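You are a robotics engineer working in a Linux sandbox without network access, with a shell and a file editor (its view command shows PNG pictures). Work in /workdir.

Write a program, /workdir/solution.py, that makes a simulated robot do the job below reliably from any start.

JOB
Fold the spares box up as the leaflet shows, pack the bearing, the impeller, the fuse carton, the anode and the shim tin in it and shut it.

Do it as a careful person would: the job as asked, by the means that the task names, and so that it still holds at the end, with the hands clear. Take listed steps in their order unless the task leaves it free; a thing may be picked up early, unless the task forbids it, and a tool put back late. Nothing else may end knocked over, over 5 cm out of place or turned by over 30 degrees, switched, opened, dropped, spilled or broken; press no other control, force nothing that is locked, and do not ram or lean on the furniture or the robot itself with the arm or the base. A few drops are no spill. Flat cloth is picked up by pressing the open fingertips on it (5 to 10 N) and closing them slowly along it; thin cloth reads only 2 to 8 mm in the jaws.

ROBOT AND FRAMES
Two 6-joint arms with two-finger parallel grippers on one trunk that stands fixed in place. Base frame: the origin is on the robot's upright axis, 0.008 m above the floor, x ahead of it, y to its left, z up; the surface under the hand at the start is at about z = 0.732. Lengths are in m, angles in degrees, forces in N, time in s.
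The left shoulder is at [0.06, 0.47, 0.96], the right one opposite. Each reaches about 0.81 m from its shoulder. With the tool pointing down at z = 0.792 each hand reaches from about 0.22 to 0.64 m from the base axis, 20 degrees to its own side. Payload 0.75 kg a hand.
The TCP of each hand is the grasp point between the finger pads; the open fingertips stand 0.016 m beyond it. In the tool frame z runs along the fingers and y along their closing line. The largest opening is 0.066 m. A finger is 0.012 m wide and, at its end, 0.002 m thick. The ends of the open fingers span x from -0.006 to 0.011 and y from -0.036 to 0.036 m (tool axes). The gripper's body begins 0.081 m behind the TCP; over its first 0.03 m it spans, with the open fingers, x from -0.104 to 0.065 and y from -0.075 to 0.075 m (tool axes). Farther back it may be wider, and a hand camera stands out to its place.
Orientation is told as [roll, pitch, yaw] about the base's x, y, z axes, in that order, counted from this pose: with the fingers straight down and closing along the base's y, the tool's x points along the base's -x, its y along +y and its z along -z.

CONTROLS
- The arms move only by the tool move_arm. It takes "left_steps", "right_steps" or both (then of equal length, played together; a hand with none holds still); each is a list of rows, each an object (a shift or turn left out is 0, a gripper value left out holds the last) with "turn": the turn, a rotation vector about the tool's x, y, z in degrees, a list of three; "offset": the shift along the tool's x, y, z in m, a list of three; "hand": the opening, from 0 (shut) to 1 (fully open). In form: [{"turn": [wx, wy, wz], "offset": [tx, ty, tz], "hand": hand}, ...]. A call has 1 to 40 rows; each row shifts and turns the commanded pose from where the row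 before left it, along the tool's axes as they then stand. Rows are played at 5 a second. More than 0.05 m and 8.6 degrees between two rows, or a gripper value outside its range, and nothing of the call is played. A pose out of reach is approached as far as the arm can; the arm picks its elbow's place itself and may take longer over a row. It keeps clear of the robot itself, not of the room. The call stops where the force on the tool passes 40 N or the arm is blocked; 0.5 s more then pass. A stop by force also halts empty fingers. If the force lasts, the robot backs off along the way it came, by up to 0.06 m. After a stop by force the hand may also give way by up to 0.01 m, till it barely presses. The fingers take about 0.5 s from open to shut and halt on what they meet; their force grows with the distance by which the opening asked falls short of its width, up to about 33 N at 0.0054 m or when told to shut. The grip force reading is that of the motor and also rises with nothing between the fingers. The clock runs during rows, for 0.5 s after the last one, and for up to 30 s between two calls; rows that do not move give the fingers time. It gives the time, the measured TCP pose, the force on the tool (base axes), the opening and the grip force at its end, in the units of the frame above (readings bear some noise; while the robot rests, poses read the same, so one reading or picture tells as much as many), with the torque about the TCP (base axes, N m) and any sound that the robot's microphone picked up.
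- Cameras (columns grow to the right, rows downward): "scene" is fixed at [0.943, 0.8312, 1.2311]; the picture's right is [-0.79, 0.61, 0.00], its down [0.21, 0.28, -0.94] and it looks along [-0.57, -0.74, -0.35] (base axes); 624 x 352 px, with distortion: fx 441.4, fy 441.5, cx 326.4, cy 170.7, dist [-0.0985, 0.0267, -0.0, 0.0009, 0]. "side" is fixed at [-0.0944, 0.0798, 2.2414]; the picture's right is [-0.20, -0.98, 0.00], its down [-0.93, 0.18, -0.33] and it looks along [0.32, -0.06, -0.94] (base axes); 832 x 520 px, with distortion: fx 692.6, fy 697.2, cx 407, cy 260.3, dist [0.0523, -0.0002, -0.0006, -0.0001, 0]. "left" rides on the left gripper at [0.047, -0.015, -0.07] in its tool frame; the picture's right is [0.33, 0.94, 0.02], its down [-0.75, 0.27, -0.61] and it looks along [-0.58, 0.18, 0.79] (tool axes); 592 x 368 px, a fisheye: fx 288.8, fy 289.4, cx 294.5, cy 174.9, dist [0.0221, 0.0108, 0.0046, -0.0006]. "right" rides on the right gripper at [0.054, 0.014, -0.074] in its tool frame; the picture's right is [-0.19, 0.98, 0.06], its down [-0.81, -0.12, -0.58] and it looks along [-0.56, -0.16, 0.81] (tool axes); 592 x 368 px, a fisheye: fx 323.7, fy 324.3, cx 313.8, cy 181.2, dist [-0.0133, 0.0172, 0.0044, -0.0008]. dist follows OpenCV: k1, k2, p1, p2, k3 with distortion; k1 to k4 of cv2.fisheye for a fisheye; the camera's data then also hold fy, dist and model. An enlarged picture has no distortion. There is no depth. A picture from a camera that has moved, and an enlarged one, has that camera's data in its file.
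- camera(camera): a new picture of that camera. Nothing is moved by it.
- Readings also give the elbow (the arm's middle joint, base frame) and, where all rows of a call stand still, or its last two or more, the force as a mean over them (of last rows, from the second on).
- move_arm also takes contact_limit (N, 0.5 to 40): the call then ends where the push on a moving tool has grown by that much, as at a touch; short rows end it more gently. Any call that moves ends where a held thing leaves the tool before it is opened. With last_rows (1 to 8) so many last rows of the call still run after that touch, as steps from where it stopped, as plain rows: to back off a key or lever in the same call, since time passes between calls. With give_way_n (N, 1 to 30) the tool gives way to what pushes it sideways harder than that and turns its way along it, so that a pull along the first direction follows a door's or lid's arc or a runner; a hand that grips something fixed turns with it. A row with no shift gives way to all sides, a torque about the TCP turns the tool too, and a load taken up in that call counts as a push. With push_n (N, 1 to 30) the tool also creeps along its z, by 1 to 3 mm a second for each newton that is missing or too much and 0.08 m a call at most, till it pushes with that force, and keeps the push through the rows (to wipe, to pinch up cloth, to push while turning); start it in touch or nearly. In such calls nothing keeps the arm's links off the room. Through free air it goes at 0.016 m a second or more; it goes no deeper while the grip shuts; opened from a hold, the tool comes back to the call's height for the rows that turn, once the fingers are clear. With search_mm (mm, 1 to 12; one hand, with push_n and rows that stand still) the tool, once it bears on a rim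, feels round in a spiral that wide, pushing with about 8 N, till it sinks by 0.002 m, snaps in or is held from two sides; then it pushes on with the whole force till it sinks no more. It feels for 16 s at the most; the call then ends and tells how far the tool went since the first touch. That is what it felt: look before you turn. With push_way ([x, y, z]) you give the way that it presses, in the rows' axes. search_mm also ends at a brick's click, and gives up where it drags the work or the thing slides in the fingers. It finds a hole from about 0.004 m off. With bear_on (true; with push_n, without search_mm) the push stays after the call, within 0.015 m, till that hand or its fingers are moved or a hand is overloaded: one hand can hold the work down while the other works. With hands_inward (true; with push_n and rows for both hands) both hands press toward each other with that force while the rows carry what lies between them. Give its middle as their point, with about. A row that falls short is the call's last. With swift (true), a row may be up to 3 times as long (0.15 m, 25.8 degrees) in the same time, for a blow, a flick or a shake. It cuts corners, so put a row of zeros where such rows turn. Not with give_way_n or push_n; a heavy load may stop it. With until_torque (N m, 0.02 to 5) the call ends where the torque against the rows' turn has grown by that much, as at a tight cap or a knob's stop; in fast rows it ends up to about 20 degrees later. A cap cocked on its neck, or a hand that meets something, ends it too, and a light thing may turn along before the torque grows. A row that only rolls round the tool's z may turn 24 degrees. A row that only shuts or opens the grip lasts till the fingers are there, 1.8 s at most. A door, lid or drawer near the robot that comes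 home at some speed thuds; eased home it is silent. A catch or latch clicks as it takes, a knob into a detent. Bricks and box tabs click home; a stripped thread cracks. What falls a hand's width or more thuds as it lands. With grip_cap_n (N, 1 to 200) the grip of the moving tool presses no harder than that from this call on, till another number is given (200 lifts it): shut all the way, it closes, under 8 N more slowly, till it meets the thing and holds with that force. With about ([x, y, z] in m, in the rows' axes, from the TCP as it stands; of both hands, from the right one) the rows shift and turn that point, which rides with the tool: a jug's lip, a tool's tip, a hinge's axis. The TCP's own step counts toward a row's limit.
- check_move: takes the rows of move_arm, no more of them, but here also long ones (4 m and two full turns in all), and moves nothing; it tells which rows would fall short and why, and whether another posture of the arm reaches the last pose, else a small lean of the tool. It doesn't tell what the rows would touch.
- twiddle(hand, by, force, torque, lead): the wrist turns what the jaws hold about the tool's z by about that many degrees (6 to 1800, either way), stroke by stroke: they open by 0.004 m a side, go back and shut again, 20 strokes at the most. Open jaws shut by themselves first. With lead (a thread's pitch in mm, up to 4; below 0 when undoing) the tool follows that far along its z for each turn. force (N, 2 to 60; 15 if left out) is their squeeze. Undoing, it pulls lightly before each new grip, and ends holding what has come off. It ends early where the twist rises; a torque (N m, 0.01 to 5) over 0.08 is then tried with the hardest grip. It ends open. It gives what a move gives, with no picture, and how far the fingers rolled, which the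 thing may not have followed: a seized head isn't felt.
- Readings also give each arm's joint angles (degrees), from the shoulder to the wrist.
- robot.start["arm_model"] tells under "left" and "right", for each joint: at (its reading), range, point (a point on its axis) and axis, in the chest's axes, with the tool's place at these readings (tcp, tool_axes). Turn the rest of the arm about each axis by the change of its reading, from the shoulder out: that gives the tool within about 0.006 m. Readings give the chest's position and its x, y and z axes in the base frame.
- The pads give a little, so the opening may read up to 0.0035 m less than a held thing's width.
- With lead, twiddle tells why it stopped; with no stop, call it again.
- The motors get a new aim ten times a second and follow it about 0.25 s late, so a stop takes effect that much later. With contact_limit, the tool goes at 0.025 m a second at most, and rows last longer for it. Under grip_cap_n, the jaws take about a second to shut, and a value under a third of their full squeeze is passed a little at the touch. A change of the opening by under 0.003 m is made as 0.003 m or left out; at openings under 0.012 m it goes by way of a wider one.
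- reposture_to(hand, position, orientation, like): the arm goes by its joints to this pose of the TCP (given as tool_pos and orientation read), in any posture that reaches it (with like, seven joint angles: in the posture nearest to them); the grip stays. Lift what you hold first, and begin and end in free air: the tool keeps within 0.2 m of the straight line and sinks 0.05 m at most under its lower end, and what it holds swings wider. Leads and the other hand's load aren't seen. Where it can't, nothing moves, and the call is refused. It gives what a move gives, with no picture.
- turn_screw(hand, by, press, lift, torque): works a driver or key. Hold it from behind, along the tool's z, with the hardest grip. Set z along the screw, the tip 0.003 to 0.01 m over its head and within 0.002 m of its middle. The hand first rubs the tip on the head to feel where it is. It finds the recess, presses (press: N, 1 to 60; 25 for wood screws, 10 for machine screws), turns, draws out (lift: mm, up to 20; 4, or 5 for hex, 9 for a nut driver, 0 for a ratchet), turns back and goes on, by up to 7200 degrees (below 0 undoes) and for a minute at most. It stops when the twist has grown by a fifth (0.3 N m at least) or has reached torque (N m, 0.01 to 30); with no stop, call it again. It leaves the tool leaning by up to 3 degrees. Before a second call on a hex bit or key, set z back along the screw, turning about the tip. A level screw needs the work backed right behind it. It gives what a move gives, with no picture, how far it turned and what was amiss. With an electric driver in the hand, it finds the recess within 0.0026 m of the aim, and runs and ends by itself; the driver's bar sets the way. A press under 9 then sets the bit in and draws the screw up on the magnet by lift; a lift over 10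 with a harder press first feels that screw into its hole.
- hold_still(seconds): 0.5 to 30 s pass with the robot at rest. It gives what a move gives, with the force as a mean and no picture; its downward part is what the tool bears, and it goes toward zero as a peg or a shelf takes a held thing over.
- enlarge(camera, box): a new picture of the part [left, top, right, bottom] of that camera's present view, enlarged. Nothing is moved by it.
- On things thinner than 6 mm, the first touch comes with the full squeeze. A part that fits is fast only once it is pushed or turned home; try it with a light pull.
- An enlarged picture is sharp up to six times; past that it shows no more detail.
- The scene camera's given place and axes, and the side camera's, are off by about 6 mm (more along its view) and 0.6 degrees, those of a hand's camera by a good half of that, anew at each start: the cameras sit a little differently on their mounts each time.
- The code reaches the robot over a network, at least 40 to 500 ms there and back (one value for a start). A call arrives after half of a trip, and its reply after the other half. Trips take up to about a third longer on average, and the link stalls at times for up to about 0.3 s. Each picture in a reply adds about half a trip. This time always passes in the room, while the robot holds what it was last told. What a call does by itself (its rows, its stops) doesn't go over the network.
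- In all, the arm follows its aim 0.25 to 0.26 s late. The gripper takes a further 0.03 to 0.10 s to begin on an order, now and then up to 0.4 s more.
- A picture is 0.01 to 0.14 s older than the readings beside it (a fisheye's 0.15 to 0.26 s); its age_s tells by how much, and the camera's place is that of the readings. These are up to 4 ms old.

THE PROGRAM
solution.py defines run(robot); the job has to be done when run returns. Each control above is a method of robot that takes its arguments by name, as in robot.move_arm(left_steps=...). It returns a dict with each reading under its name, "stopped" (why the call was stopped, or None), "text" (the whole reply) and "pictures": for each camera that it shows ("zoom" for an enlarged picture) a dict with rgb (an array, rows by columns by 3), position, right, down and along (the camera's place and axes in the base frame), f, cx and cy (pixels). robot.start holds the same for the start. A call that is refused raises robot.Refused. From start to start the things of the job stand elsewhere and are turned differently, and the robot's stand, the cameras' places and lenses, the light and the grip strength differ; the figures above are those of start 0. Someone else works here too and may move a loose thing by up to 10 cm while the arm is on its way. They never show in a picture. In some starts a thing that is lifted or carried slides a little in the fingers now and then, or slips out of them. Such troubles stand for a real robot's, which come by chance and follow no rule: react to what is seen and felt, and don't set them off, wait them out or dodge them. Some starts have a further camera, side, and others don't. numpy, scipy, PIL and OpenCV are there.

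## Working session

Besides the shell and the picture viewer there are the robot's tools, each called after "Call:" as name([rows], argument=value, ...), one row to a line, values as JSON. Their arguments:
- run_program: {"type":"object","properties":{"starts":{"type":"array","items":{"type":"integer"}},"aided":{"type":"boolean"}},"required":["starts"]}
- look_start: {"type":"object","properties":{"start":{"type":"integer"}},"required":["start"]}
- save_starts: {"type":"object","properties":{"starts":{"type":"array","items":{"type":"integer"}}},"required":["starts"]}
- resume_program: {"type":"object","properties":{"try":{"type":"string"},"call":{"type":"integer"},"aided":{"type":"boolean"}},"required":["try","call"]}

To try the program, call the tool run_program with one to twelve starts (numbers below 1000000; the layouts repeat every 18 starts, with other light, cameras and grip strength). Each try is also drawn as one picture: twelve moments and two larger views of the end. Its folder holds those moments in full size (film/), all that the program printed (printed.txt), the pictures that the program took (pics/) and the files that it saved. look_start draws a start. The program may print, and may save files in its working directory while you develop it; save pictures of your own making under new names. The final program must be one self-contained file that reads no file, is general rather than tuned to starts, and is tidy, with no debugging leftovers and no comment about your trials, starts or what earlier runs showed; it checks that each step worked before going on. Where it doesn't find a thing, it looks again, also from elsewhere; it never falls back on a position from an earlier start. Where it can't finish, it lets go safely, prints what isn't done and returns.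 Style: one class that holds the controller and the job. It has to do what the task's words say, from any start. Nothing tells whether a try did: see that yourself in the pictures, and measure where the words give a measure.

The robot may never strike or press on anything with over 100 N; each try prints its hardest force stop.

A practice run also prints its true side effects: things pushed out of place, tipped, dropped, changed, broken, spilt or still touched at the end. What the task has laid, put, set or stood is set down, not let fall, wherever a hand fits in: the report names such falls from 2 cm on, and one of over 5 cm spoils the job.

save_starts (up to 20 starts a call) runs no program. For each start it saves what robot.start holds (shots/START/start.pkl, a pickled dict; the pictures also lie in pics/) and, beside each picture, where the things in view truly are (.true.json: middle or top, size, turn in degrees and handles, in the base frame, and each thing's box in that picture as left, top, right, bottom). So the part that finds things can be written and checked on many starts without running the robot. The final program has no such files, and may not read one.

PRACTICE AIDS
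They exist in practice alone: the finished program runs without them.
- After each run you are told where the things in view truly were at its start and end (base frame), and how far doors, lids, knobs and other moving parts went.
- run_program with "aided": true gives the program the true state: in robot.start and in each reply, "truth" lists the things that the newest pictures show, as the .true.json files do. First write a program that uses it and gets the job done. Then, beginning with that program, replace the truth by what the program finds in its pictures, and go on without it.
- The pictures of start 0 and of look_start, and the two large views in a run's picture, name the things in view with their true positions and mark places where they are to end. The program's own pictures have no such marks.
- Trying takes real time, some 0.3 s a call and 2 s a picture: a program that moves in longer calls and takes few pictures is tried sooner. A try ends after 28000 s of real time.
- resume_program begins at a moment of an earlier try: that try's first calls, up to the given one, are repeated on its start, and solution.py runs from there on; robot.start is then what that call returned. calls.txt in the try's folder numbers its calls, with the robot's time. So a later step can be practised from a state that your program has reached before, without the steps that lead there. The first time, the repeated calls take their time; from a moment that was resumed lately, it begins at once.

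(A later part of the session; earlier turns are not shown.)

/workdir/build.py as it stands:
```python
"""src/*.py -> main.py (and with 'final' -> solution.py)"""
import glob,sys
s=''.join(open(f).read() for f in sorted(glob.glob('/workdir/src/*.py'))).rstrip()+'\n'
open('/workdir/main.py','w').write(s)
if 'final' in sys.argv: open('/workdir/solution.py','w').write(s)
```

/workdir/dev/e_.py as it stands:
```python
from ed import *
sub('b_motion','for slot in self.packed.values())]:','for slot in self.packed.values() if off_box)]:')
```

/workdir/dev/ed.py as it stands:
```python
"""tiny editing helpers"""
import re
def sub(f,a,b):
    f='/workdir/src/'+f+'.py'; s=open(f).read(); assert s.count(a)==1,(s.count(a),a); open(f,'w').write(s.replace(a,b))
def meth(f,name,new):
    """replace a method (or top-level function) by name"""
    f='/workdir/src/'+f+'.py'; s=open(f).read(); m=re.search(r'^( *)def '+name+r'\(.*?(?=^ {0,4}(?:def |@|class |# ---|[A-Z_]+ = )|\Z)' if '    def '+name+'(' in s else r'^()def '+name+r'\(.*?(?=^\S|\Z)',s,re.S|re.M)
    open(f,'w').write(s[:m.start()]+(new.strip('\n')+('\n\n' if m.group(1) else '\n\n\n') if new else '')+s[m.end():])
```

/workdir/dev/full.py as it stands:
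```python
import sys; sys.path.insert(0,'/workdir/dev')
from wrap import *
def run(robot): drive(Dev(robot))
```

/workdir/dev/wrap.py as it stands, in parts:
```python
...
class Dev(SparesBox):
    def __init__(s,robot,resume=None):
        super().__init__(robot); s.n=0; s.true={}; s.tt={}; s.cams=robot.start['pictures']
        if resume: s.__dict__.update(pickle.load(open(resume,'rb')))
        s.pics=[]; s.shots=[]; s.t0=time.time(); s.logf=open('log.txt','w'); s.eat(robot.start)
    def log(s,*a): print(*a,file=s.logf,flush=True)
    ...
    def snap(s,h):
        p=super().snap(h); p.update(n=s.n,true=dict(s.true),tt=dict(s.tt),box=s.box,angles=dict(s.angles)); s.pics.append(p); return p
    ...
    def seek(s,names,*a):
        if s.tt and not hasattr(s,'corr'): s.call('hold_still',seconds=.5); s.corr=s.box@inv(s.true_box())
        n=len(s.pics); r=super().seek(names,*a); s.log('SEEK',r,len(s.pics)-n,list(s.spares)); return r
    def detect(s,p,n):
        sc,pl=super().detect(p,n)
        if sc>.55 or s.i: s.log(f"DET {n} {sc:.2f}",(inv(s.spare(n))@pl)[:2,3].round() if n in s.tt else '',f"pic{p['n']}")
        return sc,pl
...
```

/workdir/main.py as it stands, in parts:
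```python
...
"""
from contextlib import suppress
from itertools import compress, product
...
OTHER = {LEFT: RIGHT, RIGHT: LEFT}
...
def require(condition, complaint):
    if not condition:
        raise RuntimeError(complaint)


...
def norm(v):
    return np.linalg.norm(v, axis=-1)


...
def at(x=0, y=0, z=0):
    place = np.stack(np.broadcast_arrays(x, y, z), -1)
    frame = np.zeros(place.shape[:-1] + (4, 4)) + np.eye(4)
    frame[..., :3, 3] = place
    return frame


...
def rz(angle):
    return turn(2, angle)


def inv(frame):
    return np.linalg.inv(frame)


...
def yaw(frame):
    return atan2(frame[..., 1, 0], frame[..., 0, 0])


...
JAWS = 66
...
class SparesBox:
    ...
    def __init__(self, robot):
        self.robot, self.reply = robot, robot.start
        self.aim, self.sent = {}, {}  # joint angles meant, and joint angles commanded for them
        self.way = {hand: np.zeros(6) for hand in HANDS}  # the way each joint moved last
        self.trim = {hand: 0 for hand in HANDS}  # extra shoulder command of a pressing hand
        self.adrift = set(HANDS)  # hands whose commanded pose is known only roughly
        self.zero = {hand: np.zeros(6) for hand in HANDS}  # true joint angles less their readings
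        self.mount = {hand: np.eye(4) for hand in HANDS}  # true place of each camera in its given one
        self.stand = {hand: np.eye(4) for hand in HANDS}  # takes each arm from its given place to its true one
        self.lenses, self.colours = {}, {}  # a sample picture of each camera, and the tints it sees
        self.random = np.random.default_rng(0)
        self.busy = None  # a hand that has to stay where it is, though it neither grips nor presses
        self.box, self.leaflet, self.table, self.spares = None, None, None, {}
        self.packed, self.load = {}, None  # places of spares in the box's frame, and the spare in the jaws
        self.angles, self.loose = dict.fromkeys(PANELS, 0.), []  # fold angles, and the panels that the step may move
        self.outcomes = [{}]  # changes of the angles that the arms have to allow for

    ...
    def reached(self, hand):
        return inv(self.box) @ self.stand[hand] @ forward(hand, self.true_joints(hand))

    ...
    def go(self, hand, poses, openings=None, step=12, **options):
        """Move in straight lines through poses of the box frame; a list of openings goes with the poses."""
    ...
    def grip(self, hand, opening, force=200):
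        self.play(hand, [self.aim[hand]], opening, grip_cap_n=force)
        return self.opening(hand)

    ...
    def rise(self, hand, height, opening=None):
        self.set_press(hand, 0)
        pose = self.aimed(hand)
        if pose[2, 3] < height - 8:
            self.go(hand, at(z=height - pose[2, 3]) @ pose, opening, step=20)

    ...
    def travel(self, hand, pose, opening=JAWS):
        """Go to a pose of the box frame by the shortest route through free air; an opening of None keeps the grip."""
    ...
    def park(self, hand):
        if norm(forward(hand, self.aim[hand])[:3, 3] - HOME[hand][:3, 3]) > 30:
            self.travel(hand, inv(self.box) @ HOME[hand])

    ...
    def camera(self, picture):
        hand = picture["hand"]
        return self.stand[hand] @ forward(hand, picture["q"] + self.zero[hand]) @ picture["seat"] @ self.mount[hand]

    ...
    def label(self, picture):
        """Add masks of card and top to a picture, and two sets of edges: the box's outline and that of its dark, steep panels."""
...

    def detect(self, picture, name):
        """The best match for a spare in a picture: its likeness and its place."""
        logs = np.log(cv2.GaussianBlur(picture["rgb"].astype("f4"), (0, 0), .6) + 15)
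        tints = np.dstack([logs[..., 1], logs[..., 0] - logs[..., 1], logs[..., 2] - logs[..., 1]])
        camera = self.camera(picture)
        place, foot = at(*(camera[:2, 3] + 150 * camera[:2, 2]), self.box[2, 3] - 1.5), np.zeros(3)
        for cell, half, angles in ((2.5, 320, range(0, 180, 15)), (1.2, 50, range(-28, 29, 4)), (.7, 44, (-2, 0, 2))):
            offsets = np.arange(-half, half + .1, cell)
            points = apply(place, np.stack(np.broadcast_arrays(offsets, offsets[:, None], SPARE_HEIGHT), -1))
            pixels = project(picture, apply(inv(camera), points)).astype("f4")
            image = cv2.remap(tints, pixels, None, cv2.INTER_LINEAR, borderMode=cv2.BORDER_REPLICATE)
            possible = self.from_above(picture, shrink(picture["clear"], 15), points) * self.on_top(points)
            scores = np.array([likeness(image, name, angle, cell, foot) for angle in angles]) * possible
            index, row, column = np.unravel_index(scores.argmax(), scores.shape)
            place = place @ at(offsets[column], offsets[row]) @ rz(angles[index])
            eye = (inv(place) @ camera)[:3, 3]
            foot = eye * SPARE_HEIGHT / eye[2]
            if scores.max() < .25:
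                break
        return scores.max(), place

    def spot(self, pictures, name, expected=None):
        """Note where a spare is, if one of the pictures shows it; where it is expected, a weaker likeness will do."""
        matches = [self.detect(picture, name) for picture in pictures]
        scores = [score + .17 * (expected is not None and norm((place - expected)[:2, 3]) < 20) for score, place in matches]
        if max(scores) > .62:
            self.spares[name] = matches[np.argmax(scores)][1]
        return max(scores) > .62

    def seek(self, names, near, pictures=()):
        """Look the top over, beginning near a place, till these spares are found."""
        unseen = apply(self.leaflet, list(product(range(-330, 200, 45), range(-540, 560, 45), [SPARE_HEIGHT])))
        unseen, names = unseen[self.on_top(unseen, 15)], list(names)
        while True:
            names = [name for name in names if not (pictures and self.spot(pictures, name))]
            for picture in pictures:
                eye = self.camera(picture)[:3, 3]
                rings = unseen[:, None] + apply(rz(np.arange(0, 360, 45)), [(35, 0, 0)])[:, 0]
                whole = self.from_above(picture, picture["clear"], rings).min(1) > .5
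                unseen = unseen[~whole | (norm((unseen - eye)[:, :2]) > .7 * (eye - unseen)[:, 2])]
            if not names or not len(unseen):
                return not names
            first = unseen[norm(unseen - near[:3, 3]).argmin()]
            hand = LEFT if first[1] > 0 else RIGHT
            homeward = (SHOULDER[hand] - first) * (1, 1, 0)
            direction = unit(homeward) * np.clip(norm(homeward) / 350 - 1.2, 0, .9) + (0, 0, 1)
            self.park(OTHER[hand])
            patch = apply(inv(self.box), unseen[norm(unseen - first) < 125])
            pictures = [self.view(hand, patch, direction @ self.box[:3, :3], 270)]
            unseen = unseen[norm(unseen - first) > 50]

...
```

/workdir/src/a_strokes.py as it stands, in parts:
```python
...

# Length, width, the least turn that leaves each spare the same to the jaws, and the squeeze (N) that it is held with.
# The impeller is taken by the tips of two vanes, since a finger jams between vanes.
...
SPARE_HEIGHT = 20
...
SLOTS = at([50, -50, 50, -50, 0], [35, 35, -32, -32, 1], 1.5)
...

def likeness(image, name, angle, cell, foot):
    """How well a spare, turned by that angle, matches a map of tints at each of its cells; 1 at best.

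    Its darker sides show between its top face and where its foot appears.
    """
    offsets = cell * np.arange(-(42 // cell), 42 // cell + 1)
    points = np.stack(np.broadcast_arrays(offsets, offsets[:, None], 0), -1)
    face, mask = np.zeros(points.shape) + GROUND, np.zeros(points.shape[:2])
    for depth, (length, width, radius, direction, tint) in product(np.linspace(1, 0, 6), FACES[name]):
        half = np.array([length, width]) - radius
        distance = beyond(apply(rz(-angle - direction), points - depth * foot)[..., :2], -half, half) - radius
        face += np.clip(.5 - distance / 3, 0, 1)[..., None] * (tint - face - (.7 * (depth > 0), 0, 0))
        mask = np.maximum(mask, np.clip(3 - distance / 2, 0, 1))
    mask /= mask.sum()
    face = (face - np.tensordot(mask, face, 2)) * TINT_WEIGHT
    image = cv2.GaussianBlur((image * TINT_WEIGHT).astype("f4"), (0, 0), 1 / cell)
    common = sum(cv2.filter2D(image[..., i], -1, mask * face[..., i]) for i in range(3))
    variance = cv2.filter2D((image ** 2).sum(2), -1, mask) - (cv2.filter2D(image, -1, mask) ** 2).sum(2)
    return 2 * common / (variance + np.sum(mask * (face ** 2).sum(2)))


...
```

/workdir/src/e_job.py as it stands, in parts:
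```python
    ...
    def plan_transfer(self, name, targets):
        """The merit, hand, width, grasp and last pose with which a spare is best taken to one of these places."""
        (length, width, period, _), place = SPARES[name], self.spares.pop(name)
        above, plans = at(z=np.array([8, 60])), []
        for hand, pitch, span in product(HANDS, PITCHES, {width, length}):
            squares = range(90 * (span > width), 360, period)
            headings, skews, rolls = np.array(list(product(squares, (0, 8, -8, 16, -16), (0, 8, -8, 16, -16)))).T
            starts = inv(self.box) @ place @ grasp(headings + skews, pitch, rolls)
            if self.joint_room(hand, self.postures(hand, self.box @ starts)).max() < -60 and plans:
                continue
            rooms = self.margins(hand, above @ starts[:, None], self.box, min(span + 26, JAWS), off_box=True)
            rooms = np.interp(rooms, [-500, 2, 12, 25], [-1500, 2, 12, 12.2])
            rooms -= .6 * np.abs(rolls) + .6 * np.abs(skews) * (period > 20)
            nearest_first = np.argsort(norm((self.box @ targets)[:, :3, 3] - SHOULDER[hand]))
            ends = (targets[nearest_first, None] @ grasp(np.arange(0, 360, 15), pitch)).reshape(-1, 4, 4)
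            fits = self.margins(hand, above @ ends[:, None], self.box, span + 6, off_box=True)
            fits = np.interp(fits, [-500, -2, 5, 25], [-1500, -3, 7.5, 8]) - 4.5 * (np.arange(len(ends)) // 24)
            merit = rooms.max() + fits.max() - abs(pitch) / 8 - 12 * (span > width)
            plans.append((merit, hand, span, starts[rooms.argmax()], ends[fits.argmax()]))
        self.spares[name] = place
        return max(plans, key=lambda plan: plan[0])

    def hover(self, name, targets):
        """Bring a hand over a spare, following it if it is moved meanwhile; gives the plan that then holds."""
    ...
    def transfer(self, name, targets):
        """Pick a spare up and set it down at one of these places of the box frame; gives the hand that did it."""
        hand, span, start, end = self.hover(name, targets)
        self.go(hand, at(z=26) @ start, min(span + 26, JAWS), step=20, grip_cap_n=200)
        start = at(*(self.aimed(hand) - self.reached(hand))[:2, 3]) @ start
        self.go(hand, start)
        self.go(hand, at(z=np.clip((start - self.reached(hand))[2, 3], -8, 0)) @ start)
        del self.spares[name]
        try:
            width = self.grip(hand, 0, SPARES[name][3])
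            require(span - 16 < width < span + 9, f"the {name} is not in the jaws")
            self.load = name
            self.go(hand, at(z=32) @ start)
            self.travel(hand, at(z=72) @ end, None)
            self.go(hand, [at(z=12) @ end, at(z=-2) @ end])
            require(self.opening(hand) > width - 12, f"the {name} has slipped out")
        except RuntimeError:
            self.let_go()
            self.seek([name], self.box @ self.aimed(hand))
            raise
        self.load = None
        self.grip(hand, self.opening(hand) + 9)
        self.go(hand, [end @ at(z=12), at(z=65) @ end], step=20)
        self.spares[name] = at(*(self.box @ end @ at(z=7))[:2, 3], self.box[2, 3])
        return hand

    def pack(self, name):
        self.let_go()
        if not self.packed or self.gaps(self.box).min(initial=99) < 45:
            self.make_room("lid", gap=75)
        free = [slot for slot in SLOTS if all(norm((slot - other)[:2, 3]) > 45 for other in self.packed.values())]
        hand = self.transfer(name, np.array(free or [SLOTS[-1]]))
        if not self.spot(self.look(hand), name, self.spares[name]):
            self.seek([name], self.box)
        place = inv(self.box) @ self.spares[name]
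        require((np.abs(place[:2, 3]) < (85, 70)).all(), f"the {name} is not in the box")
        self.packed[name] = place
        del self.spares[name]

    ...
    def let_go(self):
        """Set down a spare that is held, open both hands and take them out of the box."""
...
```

```bash
cd /workdir && cat > /tmp/e.py <<'E'
import sys,re; sys.path.insert(0,'/workdir/dev')
from ed import *
f='/workdir/src/a_strokes.py'; s=open(f).read()
a=s.index('# Length, width, the least turn'); b=s.index('SLOTS = ')
s=s[:a]+'''# A way in which a spare may lie: its size, the least turn that leaves it the same to the jaws, and its top face
# as rounded bars (half length, half width, corner radius, direction, tint) painted over each other.
Shape = namedtuple("Shape", "length width height period face")


def discs(*layers):
    return [(radius, radius, radius, 0, tint) for radius, tint in layers]


# Tints as logarithms: brightness, red against green, blue against green.
STEEL, RUBBER, YELLOW, RED, HOLE, GROUND = ((.35, .13, .12), (-.75, .14, .1), (.25, .25, -.55), (-.2, .5, 0),
                                            (-1.4, .15, -.1), (-.1, .06, -.04))
TINT_WEIGHT = np.array([1, 2.5, 1.5])
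# The upright shape comes first. The impeller is taken by the tips of two vanes, since a finger jams between vanes.
SPARES = {"bearing": [Shape(47, 47, 20, 20, discs((23.5, STEEL), (19.5, RUBBER), (13.5, STEEL), (10, RUBBER)))],
          "impeller": [Shape(52, 52, 20, 60, [(26, 2.3, 2, direction, RUBBER) for direction in (30, 90, 150)]
                             + discs((15, RUBBER), (9, YELLOW), (5.5, HOLE)))],
          "fuse carton": [Shape(56, 38, 20, 180, [(28, 19, 1, 0, YELLOW), (23, 13.5, 1, 0, STEEL)]),
                          Shape(56, 38, 20, 180, [(28, 19, 1, 0, YELLOW)]),
                          Shape(56, 20, 38, 180, [(28, 10, 1, 0, YELLOW)])],
          "anode": [Shape(52, 30, 20, 180, [(26, 15, 5, 0, STEEL)] + discs((4, HOLE)))],
          "shim tin": [Shape(44, 44, 20, 20, discs((22, RED)) + [(17.5, 7.5, 1, 0, STEEL)]),
                       Shape(44, 44, 20, 20, discs((22, RED)))]}
SQUEEZE = {"bearing": 25, "impeller": 10, "fuse carton": 5, "anode": 25, "shim tin": 14}
'''+s[b:]
open(f,'w').write(s)
sub('a_head','from contextlib import','from collections import namedtuple\nfrom contextlib import')
sub('a_strokes','def likeness(image, name,','def likeness(image, shape,')
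sub('a_strokes','FACES[name]','shape.face')
sub('b_motion','''        self.packed, self.load =''','''        self.shapes, self.upset = {}, set()  # how each spare lies, and those that may have tumbled
        self.packed, self.load =''')
sub('d_look','def detect(self, picture, name):','def detect(self, picture, shape):')
sub('d_look','offsets[:, None], SPARE_HEIGHT)','offsets[:, None], shape.height)')
sub('d_look','likeness(image, name,','likeness(image, shape,')
sub('d_look','eye * SPARE_HEIGHT','eye * shape.height')
sub('d_look','[SPARE_HEIGHT]','[20]')
meth('d_look','spot','''
    def spot(self, pictures, name, expected=None):
        """Note where a spare is, if one of the pictures shows it; where it is expected, a weaker likeness will do."""
        best = least = .62
        for picture, shape in product(pictures, SPARES[name] if name in self.upset else SPARES[name][:1]):
            score, place = self.detect(picture, shape)
            score += .17 * (expected is not None and norm((place - expected)[:2, 3]) < 20)
            if score > best:
                best, self.spares[name], self.shapes[name] = score, place, shape
        return best > least
''')
sub('e_job','(length, width, period, _), place = SPARES[name], self.spares.pop(name)','(length, width, _, period, _), place = self.shapes[name], self.spares.pop(name)')
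meth('e_job','hover','''
    def follow(self, picture, name, start):
        """The grasp corrected by what a picture shows of the spare, or None if that is no longer there."""
        place, shape = self.spares.pop(name), self.shapes[name]
        if not self.spot([picture], name, place) or self.shapes[name][:3] != shape[:3]:
            return None
        shift, own = inv(place) @ self.spares[name], inv(self.box) @ place
        angle = ((yaw(shift) + shape.period / 2) % shape.period - shape.period / 2) * (shape.period > 20)
        if norm(shift[:3, 3]) > 10 or abs(angle) > 10:
            return None
        return own @ at(*shift[:3, 3]) @ rz(angle) @ inv(own) @ start

    def approach(self, name, targets):
        """Bring the open jaws just over a spare, following it if it is moved meanwhile; gives the plan that then holds."""
        place = self.box
        for _ in range(5):
            require(name in self.spares or self.seek([name], place), f"the {name} is not to be seen")
            _, hand, span, start, end = self.plan_transfer(name, targets)
            self.park(OTHER[hand])
            self.travel(hand, at(z=12) @ start @ at(z=70))
            place, picture = self.spares[name], self.label(self.snap(hand))
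            for other, known in self.spares.items():
                if other != name and norm((known - place)[:2, 3]) < 180:
                    self.spot([picture], other, known)
            start = self.follow(picture, name, start)
            if start is not None:
                self.go(hand, at(z=self.shapes[name].height + 6) @ start, min(span + 26, JAWS), step=20, grip_cap_n=200)
                start = self.follow(self.label(self.snap(hand)), name, start)
            if start is not None:
                return hand, span, start, end
            self.rise(hand, 75)
        raise RuntimeError(f"the {name} does not stay in sight")
''')
sub('e_job','''self.hover(name, targets)
        self.go(hand, at(z=26) @ start, min(span + 26, JAWS), step=20, grip_cap_n=200)
''','''self.approach(name, targets)
''')
sub('e_job','''        self.go(hand, start)
        self.go(hand, at(z=np.clip((start - self.reached(hand))[2, 3], -8, 0)) @ start)
        del self.spares[name]
        try:
            width = self.grip(hand, 0, SPARES[name][3])''','''        del self.spares[name]
        try:
            self.go(hand, start)
            self.go(hand, at(z=np.clip((start - self.reached(hand))[2, 3], -8, 0)) @ start)
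            width = self.grip(hand, 0, SQUEEZE[name])''')
sub('e_job','''        except RuntimeError:
            self.let_go()
            self.seek([name]''','''        except RuntimeError:
            self.upset.add(name)
            self.let_go()
            self.seek([name]''')
sub('e_job','''        free = [slot for slot in SLOTS if all''','''        slots = SLOTS[:-1] if SPARES[name][0].length > 54 else SLOTS  # the middle is too tight for a long spare
        free = [slot for slot in slots if all''')
E
python3 /tmp/e.py && python3 build.py && python3 - <<'E'
f='/workdir/dev/wrap.py'; s=open(f).read()
s=s.replace('''    def detect(s,p,n):
        sc,pl=super().detect(p,n)
        if sc>.55 or s.i: s.log(f"DET {n} {sc:.2f}",''','''    def detect(s,p,sh):
        sc,pl=super().detect(p,sh); n,k=next((n,v.index(sh)) for n,v in SPARES.items() if sh in v)
        if sc>.55 or s.i: s.log(f"DET {n}/{k} z{s.camera(p)[2,3]-s.box[2,3]:.0f} {sc:.2f}",''')
s=s.replace("        s.pics=[]; s.shots","        if resume and not s.shapes: s.shapes={n:v[0] for n,v in SPARES.items()}\n        s.pics=[]; s.shots")
open(f,'w').write(s)
E
cp dev/full.py solution.py; sed -n 484,560p src/e_job.py
```

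```text
            self.go(LEFT, at(0, 4) @ self.aimed(LEFT))  # the back wall leans back, so the flap clears the front one
            self.go(RIGHT, tuck[6:], openings[6:], step=5)
        finally:
            self.busy = None
            self.angles.update(AJAR)
            self.go(LEFT, at(0, [20, 110], [40, 70]) @ self.aimed(LEFT))
        self.rise(RIGHT, 110)
        self.look(RIGHT, SHUT)
        require(self.angles["back wall"] + self.angles["lid"] > 168, "the flap has not gone in")

    # ------------------------------------------------------------ the job

    def let_go(self):
        """Set down a spare that is held, open both hands and take them out of the box."""
        self.busy, load, self.load = None, self.load, None
        for hand in HANDS:
            self.set_press(hand, 0)
            if load and 15 < self.opening(hand) < 60:
                with suppress(RuntimeError):
                    self.go(hand, at(z=5 - self.aimed(hand)[2, 3]) @ self.aimed(hand), contact_limit=18)
            if load or self.opening(hand) < 22 or self.reply[hand + "_grip_force"] > 2:
                self.grip(hand, self.opening(hand) + 24)
            self.rise(hand, 75)

    def steps(self):
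        """What is to be done, the panels that it may move, and how."""
        def both(task, panels, step, *hand):
            return [(task.format(name), [panel.format(name) for panel in panels], step, g, *hand)
                    for g, name in SIDES.items()]

        front, lid = ["front wall", "wall top", "inner wall", "far side", "near side"], ["back wall", "lid"]
        return [("find the blank", None, self.survey),
                *both("fold up the {} side", ["{} side", "{} front ear", "{} back ear"], self.fold_side),
                *both("fold in the {} front ear", ["{} front ear", "{} side"], self.fold_ear, RIGHT),
                ("raise the front wall", front[:2], self.raise_front_wall),
                ("roll the front wall over", front, self.roll_front_wall), ("seat the tabs", [], self.seat_tabs),
                *both("fold in the {} back ear", ["{} back ear"], self.fold_ear, LEFT),
                ("raise the back wall", [*lid, "flap"], self.raise_back_wall),
                *both("fold in the {} wing", ["{} wing", *lid], self.fold_wing),
                ("fold in the flap", ["flap", *lid], self.fold_flap),
                *[("pack the " + name, [], self.pack, name) for name in SPARES],
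                ("shut the lid", ["lid", "back wall", "flap"], self.shut)]

    def attempt(self, panels, step, *arguments):
        """Try a step a few times, looking at the box anew after each failure."""
        self.loose = panels
        for retry in range(5):
            try:
                if retry:
                    self.let_go()
                if retry and panels is not None:
                    self.look(LEFT if "lid" in panels else RIGHT)
                step(*arguments)
                return True
            except (RuntimeError, self.robot.Refused) as trouble:
                self.report(trouble)
        return False

    def report(self, trouble):
        print("Trouble:", trouble)

    def work(self):
        steps = self.steps()
        while steps and self.attempt(*steps[0][1:]):
            steps.pop(0)
        for action in (self.let_go, lambda: self.park(RIGHT), lambda: self.park(LEFT)):
            self.attempt(None, action)
        print("Not done: " + "; ".join(step[0] for step in steps) if steps else "The box is packed and shut.")


def run(robot):
    SparesBox(robot).work()
```

Call:
run_program(starts=[100,104,105,111,54,55], aided=true)

```text
start 100: the program ran to its end; ended at 1985 s after 606 calls; force stops 1, the hardest at 40 N; side effects: none; picture: runs/076_start100/film.png
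truly, at the start (base frame, m): spares box middle [0.302, -0.155, 0.747], turned 4.0 degrees; bearing middle [0.495, -0.4, 0.756], turned 20.0 degrees; spares box inside top [0.302, -0.153, 0.749], turned 4.0 degrees; impeller middle [0.422, 0.303, 0.756], turned -161.0 degrees; fuse carton middle [0.36, -0.386, 0.756], turned -127.0 degrees; anode middle [0.257, -0.447, 0.755], turned -30.0 degrees; shim tin middle [0.408, 0.204, 0.756], turned 11.0 degrees; spares box right lid wing middle [0.396, 0.064, 0.747], turned to 0.0 degrees (shut 90.0, open 0.0); spares box right back ear middle [0.414, -0.04, 0.747], turned to 0.0 degrees (shut 90.0, open 0.0); spares box lid middle [0.286, 0.052, 0.747], turned to 0.0 degrees (shut 90.0, open 0.0); spares box back wall middle [0.294, -0.049, 0.747], turned to -0.0 degrees (shut 90.0, open 0.0); spares box lid flap middle [0.279, 0.148, 0.747], turned to 0.0 degrees (shut 90.0, open 0.0); spares box right side middle [0.423, -0.145, 0.747], turned to 0.0 degrees (shut 90.0, open 0.0); spares box left lid wing middle [0.175, 0.047, 0.747], turned to 0.0 degrees (shut 90.0, open 0.0); leaflet middle [0.6, -0.09, 0.879], turned -86.0 degrees; spares box inner wall middle [0.314, -0.316, 0.747], turned to -0.0 degrees (shut 90.0, open 0.0)
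truly, at the end (base frame, m): spares box middle [0.341, -0.122, 0.747], turned -4.0 degrees; bearing middle [0.287, -0.153, 0.759], turned 29.0 degrees; spares box inside top [0.341, -0.12, 0.749], turned -4.0 degrees; impeller middle [0.296, -0.085, 0.759], turned -79.0 degrees; fuse carton middle [0.388, -0.159, 0.759], turned -49.0 degrees; anode middle [0.341, -0.125, 0.758], turned -19.0 degrees; shim tin middle [0.389, -0.092, 0.759], turned 107.0 degrees; spares box wall top middle [0.336, -0.2, 0.796], turned to 89.5 degrees (shut 90.0, open 0.0); spares box front wall middle [0.336, -0.204, 0.772], turned to 89.4 degrees (shut 90.0, open 0.0); spares box inner wall middle [0.336, -0.197, 0.772], turned to 89.7 degrees (shut 90.0, open 0.0); spares box lid flap middle [0.336, -0.192, 0.775], turned to 86.8 degrees (shut 90.0, open 0.0); spares box left front ear middle [0.268, -0.196, 0.772], turned to 89.6 degrees (shut 90.0, open 0.0); spares box right front ear middle [0.403, -0.204, 0.772], turned to 89.6 degrees (shut 90.0, open 0.0); spares box lid middle [0.341, -0.115, 0.796], turned to 92.9 degrees (shut 90.0, open 0.0); spares box left lid wing middle [0.251, -0.112, 0.777], turned to 94.7 degrees (shut 90.0, open 0.0); spares box left side middle [0.244, -0.116, 0.772], turned to 89.3 degrees (shut 90.0, open 0.0)
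truly, parts that move: spares box right lid wing turns from 90 (shut) to 0 (open) degrees: 0 at the start, -0.5 to 172 on the way, 95.6 at the end; spares box right back ear turns from 90 (shut) to 0 (open) degrees: 0 at the start, -14.7 to 172 on the way, 89.5 at the end; spares box lid turns from 90 (shut) to 0 (open) degrees: 0 at the start, -4.3 to 92.9 on the way, 92.9 at the end; spares box back wall turns from 90 (shut) to 0 (open) degrees: -0 at the start, -0.3 to 90.8 on the way, 87.5 at the end; spares box lid flap turns from 90 (shut) to 0 (open) degrees: 0 at the start, -38.1 to 109.6 on the way, 86.8 at the end; spares box right side turns from 90 (shut) to 0 (open) degrees: 0 at the start, 0 to 141.7 on the way, 90.3 at the end; spares box left lid wing turns from 90 (shut) to 0 (open) degrees: 0 at the start, 0 to 172 on the way, 94.7 at the end; spares box inner wall turns from 90 (shut) to 0 (open) degrees: -0 at the start, -0 to 109.9 on the way, 89.7 at the end
10 stopped in row 23 (left hand): the force on t
DONE

start 104: the program ran to its end; ended at 1923 s after 628 calls; force stops 0; side effects: none; picture: runs/076_start104/film.png
truly, at the start (base frame, m): spares box middle [0.351, -0.215, 0.743], turned 31.0 degrees; bearing middle [0.356, 0.142, 0.752], turned 124.0 degrees; spares box inside top [0.35, -0.213, 0.745], turned 31.0 degrees; impeller middle [0.533, -0.561, 0.752], turned 11.0 degrees; fuse carton middle [0.428, -0.506, 0.752], turned -129.0 degrees; anode middle [0.505, -0.468, 0.751], turned -39.0 degrees; shim tin middle [0.299, 0.193, 0.752], turned -72.0 degrees; spares box lid middle [0.245, -0.037, 0.743], turned to -0.0 degrees (shut 90.0, open 0.0); spares box right lid wing middle [0.339, 0.023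, 0.743], turned to 0.0 degrees (shut 90.0, open 0.0); spares box back wall middle [0.297, -0.123, 0.743], turned to -0.0 degrees (shut 90.0, open 0.0); spares box lid flap middle [0.196, 0.046, 0.743], turned to 0.0 degrees (shut 90.0, open 0.0); spares box right back ear middle [0.401, -0.062, 0.743], turned to 0.0 degrees (shut 90.0, open 0.0); spares box left front ear middle [0.302, -0.369, 0.743], turned to -0.0 degrees (shut 90.0, open 0.0); spares box left lid wing middle [0.148, -0.091, 0.743], turned to 0.0 degrees (shut 90.0, open 0.0); spares box inner wall middle [0.433, -0.354, 0.743], turned to -0.0 degrees (shut 90.0, open 0.0); spares box wall top middle [0.419, -0.33, 0.743], turned to -0.0 degrees (shut 90.0, open 0.0)
truly, at the end (base frame, m): spares box middle [0.358, -0.121, 0.743], turned 1.0 degrees; bearing middle [0.311, -0.087, 0.755], turned 82.0 degrees; spares box inside top [0.358, -0.119, 0.745], turned 1.0 degrees; impeller middle [0.307, -0.154, 0.755], turned 18.0 degrees; fuse carton middle [0.404, -0.154, 0.755], turned -44.0 degrees; anode middle [0.357, -0.123, 0.754], turned 166.0 degrees; shim tin middle [0.408, -0.088, 0.755], turned 76.0 degrees; spares box wall top middle [0.359, -0.199, 0.793], turned to 85.4 degrees (shut 90.0, open 0.0); spares box left front ear middle [0.292, -0.2, 0.768], turned to 89.6 degrees (shut 90.0, open 0.0); spares box front wall middle [0.359, -0.203, 0.768], turned to 89.4 degrees (shut 90.0, open 0.0); spares box inner wall middle [0.359, -0.196, 0.769], turned to 93.7 degrees (shut 90.0, open 0.0); spares box lid flap middle [0.359, -0.191, 0.772], turned to 87.1 degrees (shut 90.0, open 0.0); spares box right front ear middle [0.426, -0.198, 0.768], turned to 89.6 degrees (shut 90.0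, open 0.0); spares box lid middle [0.358, -0.114, 0.792], turned to 92.5 degrees (shut 90.0, open 0.0); spares box left lid wing middle [0.267, -0.118, 0.774], turned to 93.2 degrees (shut 90.0, open 0.0); spares box left side middle [0.261, -0.122, 0.768], turned to 89.2 degrees (shut 90.0, open 0.0)
truly, parts that move: spares box lid turns from 90 (shut) to 0 (open) degrees: -0 at the start, -1.9 to 92.5 on the way, 92.5 at the end; spares box right lid wing turns from 90 (shut) to 0 (open) degrees: 0 at the start, -0.3 to 172 on the way, 94.8 at the end; spares box back wall turns from 90 (shut) to 0 (open) degrees: -0 at the start, -0.2 to 90.9 on the way, 87.4 at the end; spares box lid flap turns from 90 (shut) to 0 (open) degrees: 0 at the start, -18.8 to 101.6 on the way, 87.1 at the end; spares box right back ear turns from 90 (shut) to 0 (open) degrees: 0 at the start, -8.6 to 172 on the way, 89.6 at the end; spares box left front ear turns from 90 (shut) to 0 (open) degrees: -0 at the start, -46.8 to 172 on the way, 89.6 at the end; spares box left lid wing turns from 90 (shut) to 0 (open) degrees: 0 at the start, 0 to 172 on the way, 93.2 at the end; spares box inner wall turns from 90 (shut) to 0 (open) degrees: -0 at the start, -1.2 to 110.6 on the way, 93.7 at the end
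1 the right hand does not reach
DONE

start 105: the program ran to its end; ended at 1888 s after 674 calls; force stops 0; side effects: none; picture: runs/076_start105/film.png
truly, at the start (base frame, m): spares box middle [0.429, -0.098, 0.749], turned 5.0 degrees; bearing middle [0.593, 0.247, 0.758], turned -52.0 degrees; spares box inside top [0.429, -0.096, 0.75], turned 5.0 degrees; impeller middle [0.462, -0.418, 0.758], turned -2.0 degrees; fuse carton middle [0.596, -0.444, 0.757], turned 59.0 degrees; anode middle [0.417, 0.316, 0.757], turned -91.0 degrees; shim tin middle [0.769, -0.365, 0.757], turned 4.0 degrees; spares box left lid wing middle [0.3, 0.102, 0.749], turned to 0.0 degrees (shut 90.0, open 0.0); spares box inner wall middle [0.443, -0.259, 0.749], turned to -0.0 degrees (shut 90.0, open 0.0); spares box lid middle [0.411, 0.108, 0.749], turned to 0.0 degrees (shut 90.0, open 0.0); spares box wall top middle [0.441, -0.232, 0.749], turned to -0.0 degrees (shut 90.0, open 0.0); spares box left back ear middle [0.299, -0.003, 0.749], turned to 0.0 degrees (shut 90.0, open 0.0); spares box front wall middle [0.439, -0.204, 0.749], turned to -0.0 degrees (shut 90.0, open 0.0); spares box back wall middle [0.42, 0.008, 0.749], turned to -0.0 degrees (shut 90.0, open 0.0); spares box lid flap middle [0.402, 0.205, 0.749], turned to 0.0 degrees (shut 90.0, open 0.0); spares box left front ear middle [0.318, -0.216, 0.749], turned to -0.0 degrees (shut 90.0, open 0.0)
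truly, at the end (base frame, m): spares box middle [0.391, -0.093, 0.749], turned -7.0 degrees; bearing middle [0.35, -0.055, 0.761], turned -132.0 degrees; spares box inside top [0.391, -0.091, 0.75], turned -7.0 degrees; impeller middle [0.337, -0.121, 0.761], turned 5.0 degrees; fuse carton middle [0.432, -0.131, 0.76], turned 128.0 degrees; shim tin middle [0.448, -0.059, 0.76], turned -5.0 degrees; spares box wall top middle [0.381, -0.171, 0.798], turned to 88.8 degrees (shut 90.0, open 0.0); spares box left front ear middle [0.314, -0.163, 0.774], turned to 89.6 degrees (shut 90.0, open 0.0); spares box front wall middle [0.38, -0.174, 0.773], turned to 89.4 degrees (shut 90.0, open 0.0); spares box inner wall middle [0.381, -0.167, 0.774], turned to 90.3 degrees (shut 90.0, open 0.0); spares box lid flap middle [0.382, -0.163, 0.777], turned to 86.9 degrees (shut 90.0, open 0.0); spares box right front ear middle [0.447, -0.179, 0.773], turned to 89.6 degrees (shut 90.0, open 0.0); spares box lid middle [0.391, -0.086, 0.797], turned to 92.8 degrees (shut 90.0, open 0.0); spares box left lid wing middle [0.301, -0.078, 0.779], turned to 93.7 degrees (shut 90.0, open 0.0); spares box left side middle [0.294, -0.081, 0.773], turned to 89.3 degrees (shut 90.0, open 0.0); spares box right lid wing middle [0.481, -0.1, 0.779], turned to 93.1 degrees (shut 90.0, open 0.0)
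truly, parts that move: spares box left lid wing turns from 90 (shut) to 0 (open) degrees: 0 at the start, -1.7 to 172 on the way, 93.7 at the end; spares box inner wall turns from 90 (shut) to 0 (open) degrees: -0 at the start, -1.4 to 112 on the way, 90.3 at the end; spares box lid turns from 90 (shut) to 0 (open) degrees: 0 at the start, -2.4 to 92.8 on the way, 92.8 at the end; spares box wall top turns from 90 (shut) to 0 (open) degrees: -0 at the start, -0 to 96.9 on the way, 88.8 at the end; spares box left back ear turns from 90 (shut) to 0 (open) degrees: 0 at the start, -45.1 to 172 on the way, 89.4 at the end; spares box front wall turns from 90 (shut) to 0 (open) degrees: -0 at the start, -0.1 to 91.4 on the way, 89.4 at the end; spares box back wall turns from 90 (shut) to 0 (open) degrees: -0 at the start, -0.1 to 90.9 on the way, 87.5 at the end; spares box lid flap turns from 90 (shut) to 0 (open) degrees: 0 at the start, -20.2 to 108.3 on the way, 86.9 at the end
DONE

start 111: the program ran to its end; ended at 1917 s after 682 calls; force stops 1, the hardest at 40 N; side effects: none; picture: runs/076_start111/film.png
truly, at the start (base frame, m): spares box middle [0.3, -0.286, 0.745], turned -10.0 degrees; bearing middle [0.553, -0.059, 0.754], turned 79.0 degrees; spares box inside top [0.3, -0.285, 0.747], turned -10.0 degrees; impeller middle [0.22, -0.577, 0.754], turned -119.0 degrees; fuse carton middle [0.367, -0.547, 0.754], turned -8.0 degrees; anode middle [0.488, 0.125, 0.753], turned -170.0 degrees; shim tin middle [0.291, -0.638, 0.754], turned 142.0 degrees; leaflet middle [0.546, -0.377, 0.877], turned -98.0 degrees; spares box right front ear middle [0.401, -0.412, 0.745], turned to -0.0 degrees (shut 90.0, open 0.0);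 spares box wall top middle [0.278, -0.419, 0.745], turned to -0.0 degrees (shut 90.0, open 0.0); spares box inner wall middle [0.273, -0.446, 0.745], turned to -0.0 degrees (shut 90.0, open 0.0); spares box front wall middle [0.282, -0.391, 0.745], turned to -0.0 degrees (shut 90.0, open 0.0); spares box right side middle [0.419, -0.306, 0.745], turned to 0.0 degrees (shut 90.0, open 0.0); spares box lid flap middle [0.35, 0.013, 0.745], turned to 0.0 degrees (shut 90.0, open 0.0); spares box left lid wing middle [0.225, -0.061, 0.745], turned to 0.0 degrees (shut 90.0, open 0.0); spares box lid middle [0.334, -0.082, 0.745], turned to 0.0 degrees (shut 90.0, open 0.0)
truly, at the end (base frame, m): spares box middle [0.372, -0.011, 0.745], turned 9.0 degrees; bearing middle [0.318, 0.015, 0.757], turned 178.0 degrees; spares box inside top [0.371, -0.01, 0.747], turned 9.0 degrees; impeller middle [0.327, -0.053, 0.757], turned -21.0 degrees; fuse carton middle [0.426, -0.039, 0.757], turned -35.0 degrees; anode middle [0.418, 0.027, 0.756], turned 113.0 degrees; shim tin middle [0.371, -0.012, 0.757], turned -69.0 degrees; leaflet middle [0.548, -0.378, 0.877], turned -98.0 degrees; spares box left front ear middle [0.318, -0.1, 0.77], turned to 89.6 degrees (shut 90.0, open 0.0); spares box wall top middle [0.384, -0.089, 0.795], turned to 88.5 degrees (shut 90.0, open 0.0); spares box front wall middle [0.385, -0.092, 0.77], turned to 89.4 degrees (shut 90.0, open 0.0); spares box inner wall middle [0.384, -0.085, 0.77], turned to 90.7 degrees (shut 90.0, open 0.0); spares box lid flap middle [0.383, -0.081, 0.774], turned to 87.0 degrees (shut 90.0, open 0.0); spares box back wall middle [0.358, 0.07, 0.77], turned to 87.4 degrees (shut 90.0, open 0.0); spares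 box left back ear middle [0.291, 0.055, 0.77], turned to 89.4 degrees (shut 90.0, open 0.0); spares box right back ear middle [0.427, 0.077, 0.77], turned to 89.4 degrees (shut 90.0, open 0.0)
truly, parts that move: spares box right front ear turns from 90 (shut) to 0 (open) degrees: -0 at the start, -18.1 to 172 on the way, 89.6 at the end; spares box wall top turns from 90 (shut) to 0 (open) degrees: -0 at the start, -0 to 97.1 on the way, 88.5 at the end; spares box inner wall turns from 90 (shut) to 0 (open) degrees: -0 at the start, -0 to 110.4 on the way, 90.7 at the end; spares box front wall turns from 90 (shut) to 0 (open) degrees: -0 at the start, -0.1 to 91.4 on the way, 89.4 at the end; spares box right side turns from 90 (shut) to 0 (open) degrees: 0 at the start, 0 to 142.9 on the way, 90.2 at the end; spares box lid flap turns from 90 (shut) to 0 (open) degrees: 0 at the start, -12 to 100.7 on the way, 87 at the end; spares box left lid wing turns from 90 (shut) to 0 (open) degrees: 0 at the start, 0 to 172 on the way, 91.8 at the end; spares box lid turns from 90 (shut) to 0 (open) degrees: 0 at the start, -2.1 to 92.6 on the way, 92.6 at the end
0 the blank is not to be seen
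2 there is no room for the right hand
2 there is no room for the right hand
2 there is no room for the right hand
4 stopped in row 15 (left hand): the force on t
DONE

start 54: the program ran to its end; ended at 97 s after 56 calls; force stops 0; side effects: none; picture: runs/076_start54/film.png
truly, at the start (base frame, m): spares box middle [0.359, -0.493, 0.74], turned 0.0 degrees; bearing middle [0.683, -0.162, 0.749], turned 98.0 degrees; spares box inside top [0.359, -0.491, 0.742], turned 0.0 degrees; impeller middle [0.6, -0.794, 0.749], turned -150.0 degrees; fuse carton middle [0.375, -0.813, 0.749], turned -85.0 degrees; anode middle [0.513, -0.687, 0.748], turned 122.0 degrees; shim tin middle [0.488, 0.048, 0.749], turned -106.0 degrees; spares box back wall middle [0.358, -0.387, 0.74], turned to -0.0 degrees (shut 90.0, open 0.0); spares box left back ear middle [0.237, -0.388, 0.74], turned to 0.0 degrees (shut 90.0, open 0.0); spares box left side middle [0.238, -0.494, 0.74], turned to 0.0 degrees (shut 90.0, open 0.0); spares box lid middle [0.358, -0.286, 0.74], turned to 0.0 degrees (shut 90.0, open 0.0); spares box left lid wing middle [0.247, -0.283, 0.74], turned to 0.0 degrees (shut 90.0, open 0.0); spares box right back ear middle [0.479, -0.386, 0.74], turned to 0.0 degrees (shut 90.0, open 0.0); spares box front wall middle [0.36, -0.599, 0.74], turned to -0.0 degrees (shut 90.0, open 0.0); spares box right side middle [0.48, -0.492, 0.74], turned to 0.0 degrees (shut 90.0, open 0.0); spares box left front ear middle [0.239, -0.601, 0.74], turned to -0.0 degrees (shut 90.0, open 0.0)
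truly, at the end (base frame, m): spares box middle [0.359, -0.493, 0.74], turned 0.0 degrees; bearing middle [0.683, -0.162, 0.749], turned 98.0 degrees; spares box inside top [0.359, -0.491, 0.742], turned 0.0 degrees; impeller middle [0.6, -0.794, 0.749], turned -150.0 degrees; fuse carton middle [0.375, -0.813, 0.749], turned -85.0 degrees; anode middle [0.513, -0.687, 0.748], turned 122.0 degrees; shim tin middle [0.488, 0.048, 0.749], turned -106.0 degrees; spares box left lid wing middle [0.247, -0.283, 0.74], turned to 0.0 degrees (shut 90.0, open 0.0); spares box lid middle [0.358, -0.286, 0.74], turned to 0.0 degrees (shut 90.0, open 0.0); spares box left back ear middle [0.237, -0.388, 0.74], turned to 0.0 degrees (shut 90.0, open 0.0); spares box lid flap middle [0.357, -0.189, 0.74], turned to 0.0 degrees (shut 90.0, open 0.0); spares box back wall middle [0.358, -0.387, 0.74], turned to -0.0 degrees (shut 90.0, open 0.0); spares box right lid wing middle [0.468, -0.282, 0.74], turned to 0.0 degrees (shut 90.0, open 0.0); spares box left side middle [0.238, -0.494, 0.74], turned to 0.0 degrees (shut 90.0, open 0.0); spares box right back ear middle [0.479, -0.386, 0.74], turned to 0.0 degrees (shut 90.0, open 0.0); spares box right side middle [0.48, -0.492, 0.74], turned to 0.0 degrees (shut 90.0, open 0.0)
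truly, parts that move: spares box back wall turns from 90 (shut) to 0 (open) degrees: -0 at the start, -0 to -0 on the way, -0 at the end; spares box left back ear turns from 90 (shut) to 0 (open) degrees: 0 at the start, 0 to 0 on the way, 0 at the end; spares box left side turns from 90 (shut) to 0 (open) degrees: 0 at the start, 0 to 0 on the way, 0 at the end; spares box lid turns from 90 (shut) to 0 (open) degrees: 0 at the start, 0 to 0 on the way, 0 at the end; spares box left lid wing turns from 90 (shut) to 0 (open) degrees: 0 at the start, 0 to 0 on the way, 0 at the end; spares box right back ear turns from 90 (shut) to 0 (open) degrees: 0 at the start, 0 to 0 on the way, 0 at the end; spares box front wall turns from 90 (shut) to 0 (open) degrees: -0 at the start, -0 to -0 on the way, -0 at the end; spares box right side turns from 90 (shut) to 0 (open) degrees: 0 at the start, 0 to 0 on the way, 0 at the end
0 the blank is not to be seen
0 the blank is not to be seen
tion_base_impl.py", line 4866, in _quantile
    slices_having_nans = np.isnan(arr[-1, ...])
                                  ~~~^^^^^^^^^
IndexError: index -1 is out of bounds for axis 0 with size 0

start 55: the program ran to its end; ended at 1818 s after 636 calls; force stops 0; side effects: none; picture: runs/076_start55/film.png
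truly, at the start (base frame, m): spares box middle [0.423, -0.094, 0.75], turned 26.0 degrees; bearing middle [0.55, -0.305, 0.758], turned -23.0 degrees; spares box inside top [0.422, -0.092, 0.751], turned 26.0 degrees; impeller middle [0.7, -0.313, 0.759], turned 121.0 degrees; fuse carton middle [0.514, 0.239, 0.758], turned -125.0 degrees; anode middle [0.668, 0.258, 0.758], turned 123.0 degrees; shim tin middle [0.586, -0.397, 0.758], turned -52.0 degrees; spares box lid middle [0.333, 0.093, 0.75], turned to -0.0 degrees (shut 90.0, open 0.0); spares box lid flap middle [0.291, 0.18, 0.75], turned to 0.0 degrees (shut 90.0, open 0.0); spares box back wall middle [0.377, 0.002, 0.75], turned to -0.0 degrees (shut 90.0, open 0.0); spares box right lid wing middle [0.431, 0.144, 0.75], turned to 0.0 degrees (shut 90.0, open 0.0); spares box left lid wing middle [0.232, 0.047, 0.75], turned to 0.0 degrees (shut 90.0, open 0.0); spares box right back ear middle [0.486, 0.054, 0.75], turned to 0.0 degrees (shut 90.0, open 0.0); spares box left back ear middle [0.268, -0.051, 0.75], turned to 0.0 degrees (shut 90.0, open 0.0); spares box inner wall middle [0.493, -0.239, 0.75], turned to -0.0 degrees (shut 90.0, open 0.0); spares box left front ear middle [0.361, -0.243, 0.75], turned to -0.0 degrees (shut 90.0, open 0.0)
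truly, at the end (base frame, m): spares box middle [0.379, -0.024, 0.75], turned 9.0 degrees; bearing middle [0.336, -0.063, 0.761], turned -16.0 degrees; spares box inside top [0.379, -0.022, 0.751], turned 9.0 degrees; impeller middle [0.324, 0.005, 0.762], turned -124.0 degrees; fuse carton middle [0.421, 0.017, 0.761], turned -111.0 degrees; anode middle [0.375, -0.026, 0.761], turned -172.0 degrees; shim tin middle [0.433, -0.048, 0.761], turned -37.0 degrees; spares box left front ear middle [0.325, -0.111, 0.774], turned to 89.6 degrees (shut 90.0, open 0.0); spares box wall top middle [0.391, -0.101, 0.799], turned to 88.9 degrees (shut 90.0, open 0.0); spares box front wall middle [0.392, -0.105, 0.774], turned to 89.4 degrees (shut 90.0, open 0.0); spares box inner wall middle [0.391, -0.097, 0.775], turned to 90.3 degrees (shut 90.0, open 0.0); spares box lid flap middle [0.39, -0.093, 0.776], turned to 86.4 degrees (shut 90.0, open 0.0); spares box right front ear middle [0.458, -0.091, 0.775], turned to 89.6 degrees (shut 90.0, open 0.0); spares box back wall middle [0.367, 0.058, 0.774], turned to 87.5 degrees (shut 90.0, open 0.0); spares box left side middle [0.284, -0.038, 0.774], turned to 90.6 degrees (shut 90.0, open 0.0); spares box left lid wing middle [0.289, -0.033, 0.779], turned to 93.2 degrees (shut 90.0, open 0.0)
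truly, parts that move: spares box lid turns from 90 (shut) to 0 (open) degrees: -0 at the start, -4.2 to 93.3 on the way, 93.3 at the end; spares box lid flap turns from 90 (shut) to 0 (open) degrees: 0 at the start, -12.4 to 109.9 on the way, 86.4 at the end; spares box back wall turns from 90 (shut) to 0 (open) degrees: -0 at the start, -0 to 90.9 on the way, 87.5 at the end; spares box right lid wing turns from 90 (shut) to 0 (open) degrees: 0 at the start, 0 to 172 on the way, 92.6 at the end; spares box left lid wing turns from 90 (shut) to 0 (open) degrees: 0 at the start, -0.1 to 172 on the way, 93.2 at the end; spares box right back ear turns from 90 (shut) to 0 (open) degrees: 0 at the start, -9.9 to 172 on the way, 89.7 at the end; spares box left back ear turns from 90 (shut) to 0 (open) degrees: 0 at the start, -26.4 to 172 on the way, 90.2 at the end; spares box inner wall turns from 90 (shut) to 0 (open) degrees: -0 at the start, -0.3 to 112.1 on the way, 90.3 at the end
DONE
```

Call:
save_starts(starts=[54,56,57,58,59,60,61,62,63,64,65,66,67,68,69,70,71,72,73,74])

```text
shots/54: start.pkl, pics/000_scene.true.json, pics/000_right.true.json, pics/000_left.true.json, pics/000_side.true.json
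shots/56: start.pkl, pics/000_scene.true.json, pics/000_right.true.json, pics/000_left.true.json, pics/000_side.true.json
shots/57: start.pkl, pics/000_scene.true.json, pics/000_right.true.json, pics/000_left.true.json, pics/000_side.true.json
shots/58: start.pkl, pics/000_scene.true.json, pics/000_right.true.json, pics/000_left.true.json, pics/000_side.true.json
shots/59: start.pkl, pics/000_scene.true.json, pics/000_right.true.json, pics/000_left.true.json, pics/000_side.true.json
shots/60: start.pkl, pics/000_scene.true.json, pics/000_right.true.json, pics/000_left.true.json, pics/000_side.true.json
shots/61: start.pkl, pics/000_scene.true.json, pics/000_right.true.json, pics/000_left.true.json, pics/000_side.true.json
shots/62: start.pkl, pics/000_scene.true.json, pics/000_right.true.json, pics/000_left.true.json, pics/000_side.true.json
shots/63: start.pkl, pics/000_scene.true.json, pics/000_right.true.json, pics/000_left.true.json, pics/000_side.true.json
shots/64: start.pkl, pics/000_scene.true.json, pics/000_right.true.json, pics/000_left.true.json, pics/000_side.true.json
shots/65: start.pkl, pics/000_scene.true.json, pics/000_right.true.json, pics/000_left.true.json, pics/000_side.true.json
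shots/66: start.pkl, pics/000_scene.true.json, pics/000_right.true.json, pics/000_left.true.json, pics/000_side.true.json
shots/67: start.pkl, pics/000_scene.true.json, pics/000_right.true.json, pics/000_left.true.json, pics/000_side.true.json
shots/68: start.pkl, pics/000_scene.true.json, pics/000_right.true.json, pics/000_left.true.json, pics/000_side.true.json
shots/69: start.pkl, pics/000_scene.true.json, pics/000_right.true.json, pics/000_left.true.json, pics/000_side.true.json
shots/70: start.pkl, pics/000_scene.true.json, pics/000_right.true.json, pics/000_left.true.json, pics/000_side.true.json
shots/71: start.pkl, pics/000_scene.true.json, pics/000_right.true.json, pics/000_left.true.json, pics/000_side.true.json
shots/72: start.pkl, pics/000_scene.true.json, pics/000_right.true.json, pics/000_left.true.json, pics/000_side.true.json
shots/73: start.pkl, pics/000_scene.true.json, pics/000_right.true.json, pics/000_left.true.json, pics/000_side.true.json
shots/74: start.pkl, pics/000_scene.true.json, pics/000_right.true.json, pics/000_left.true.json, pics/000_side.true.json
```

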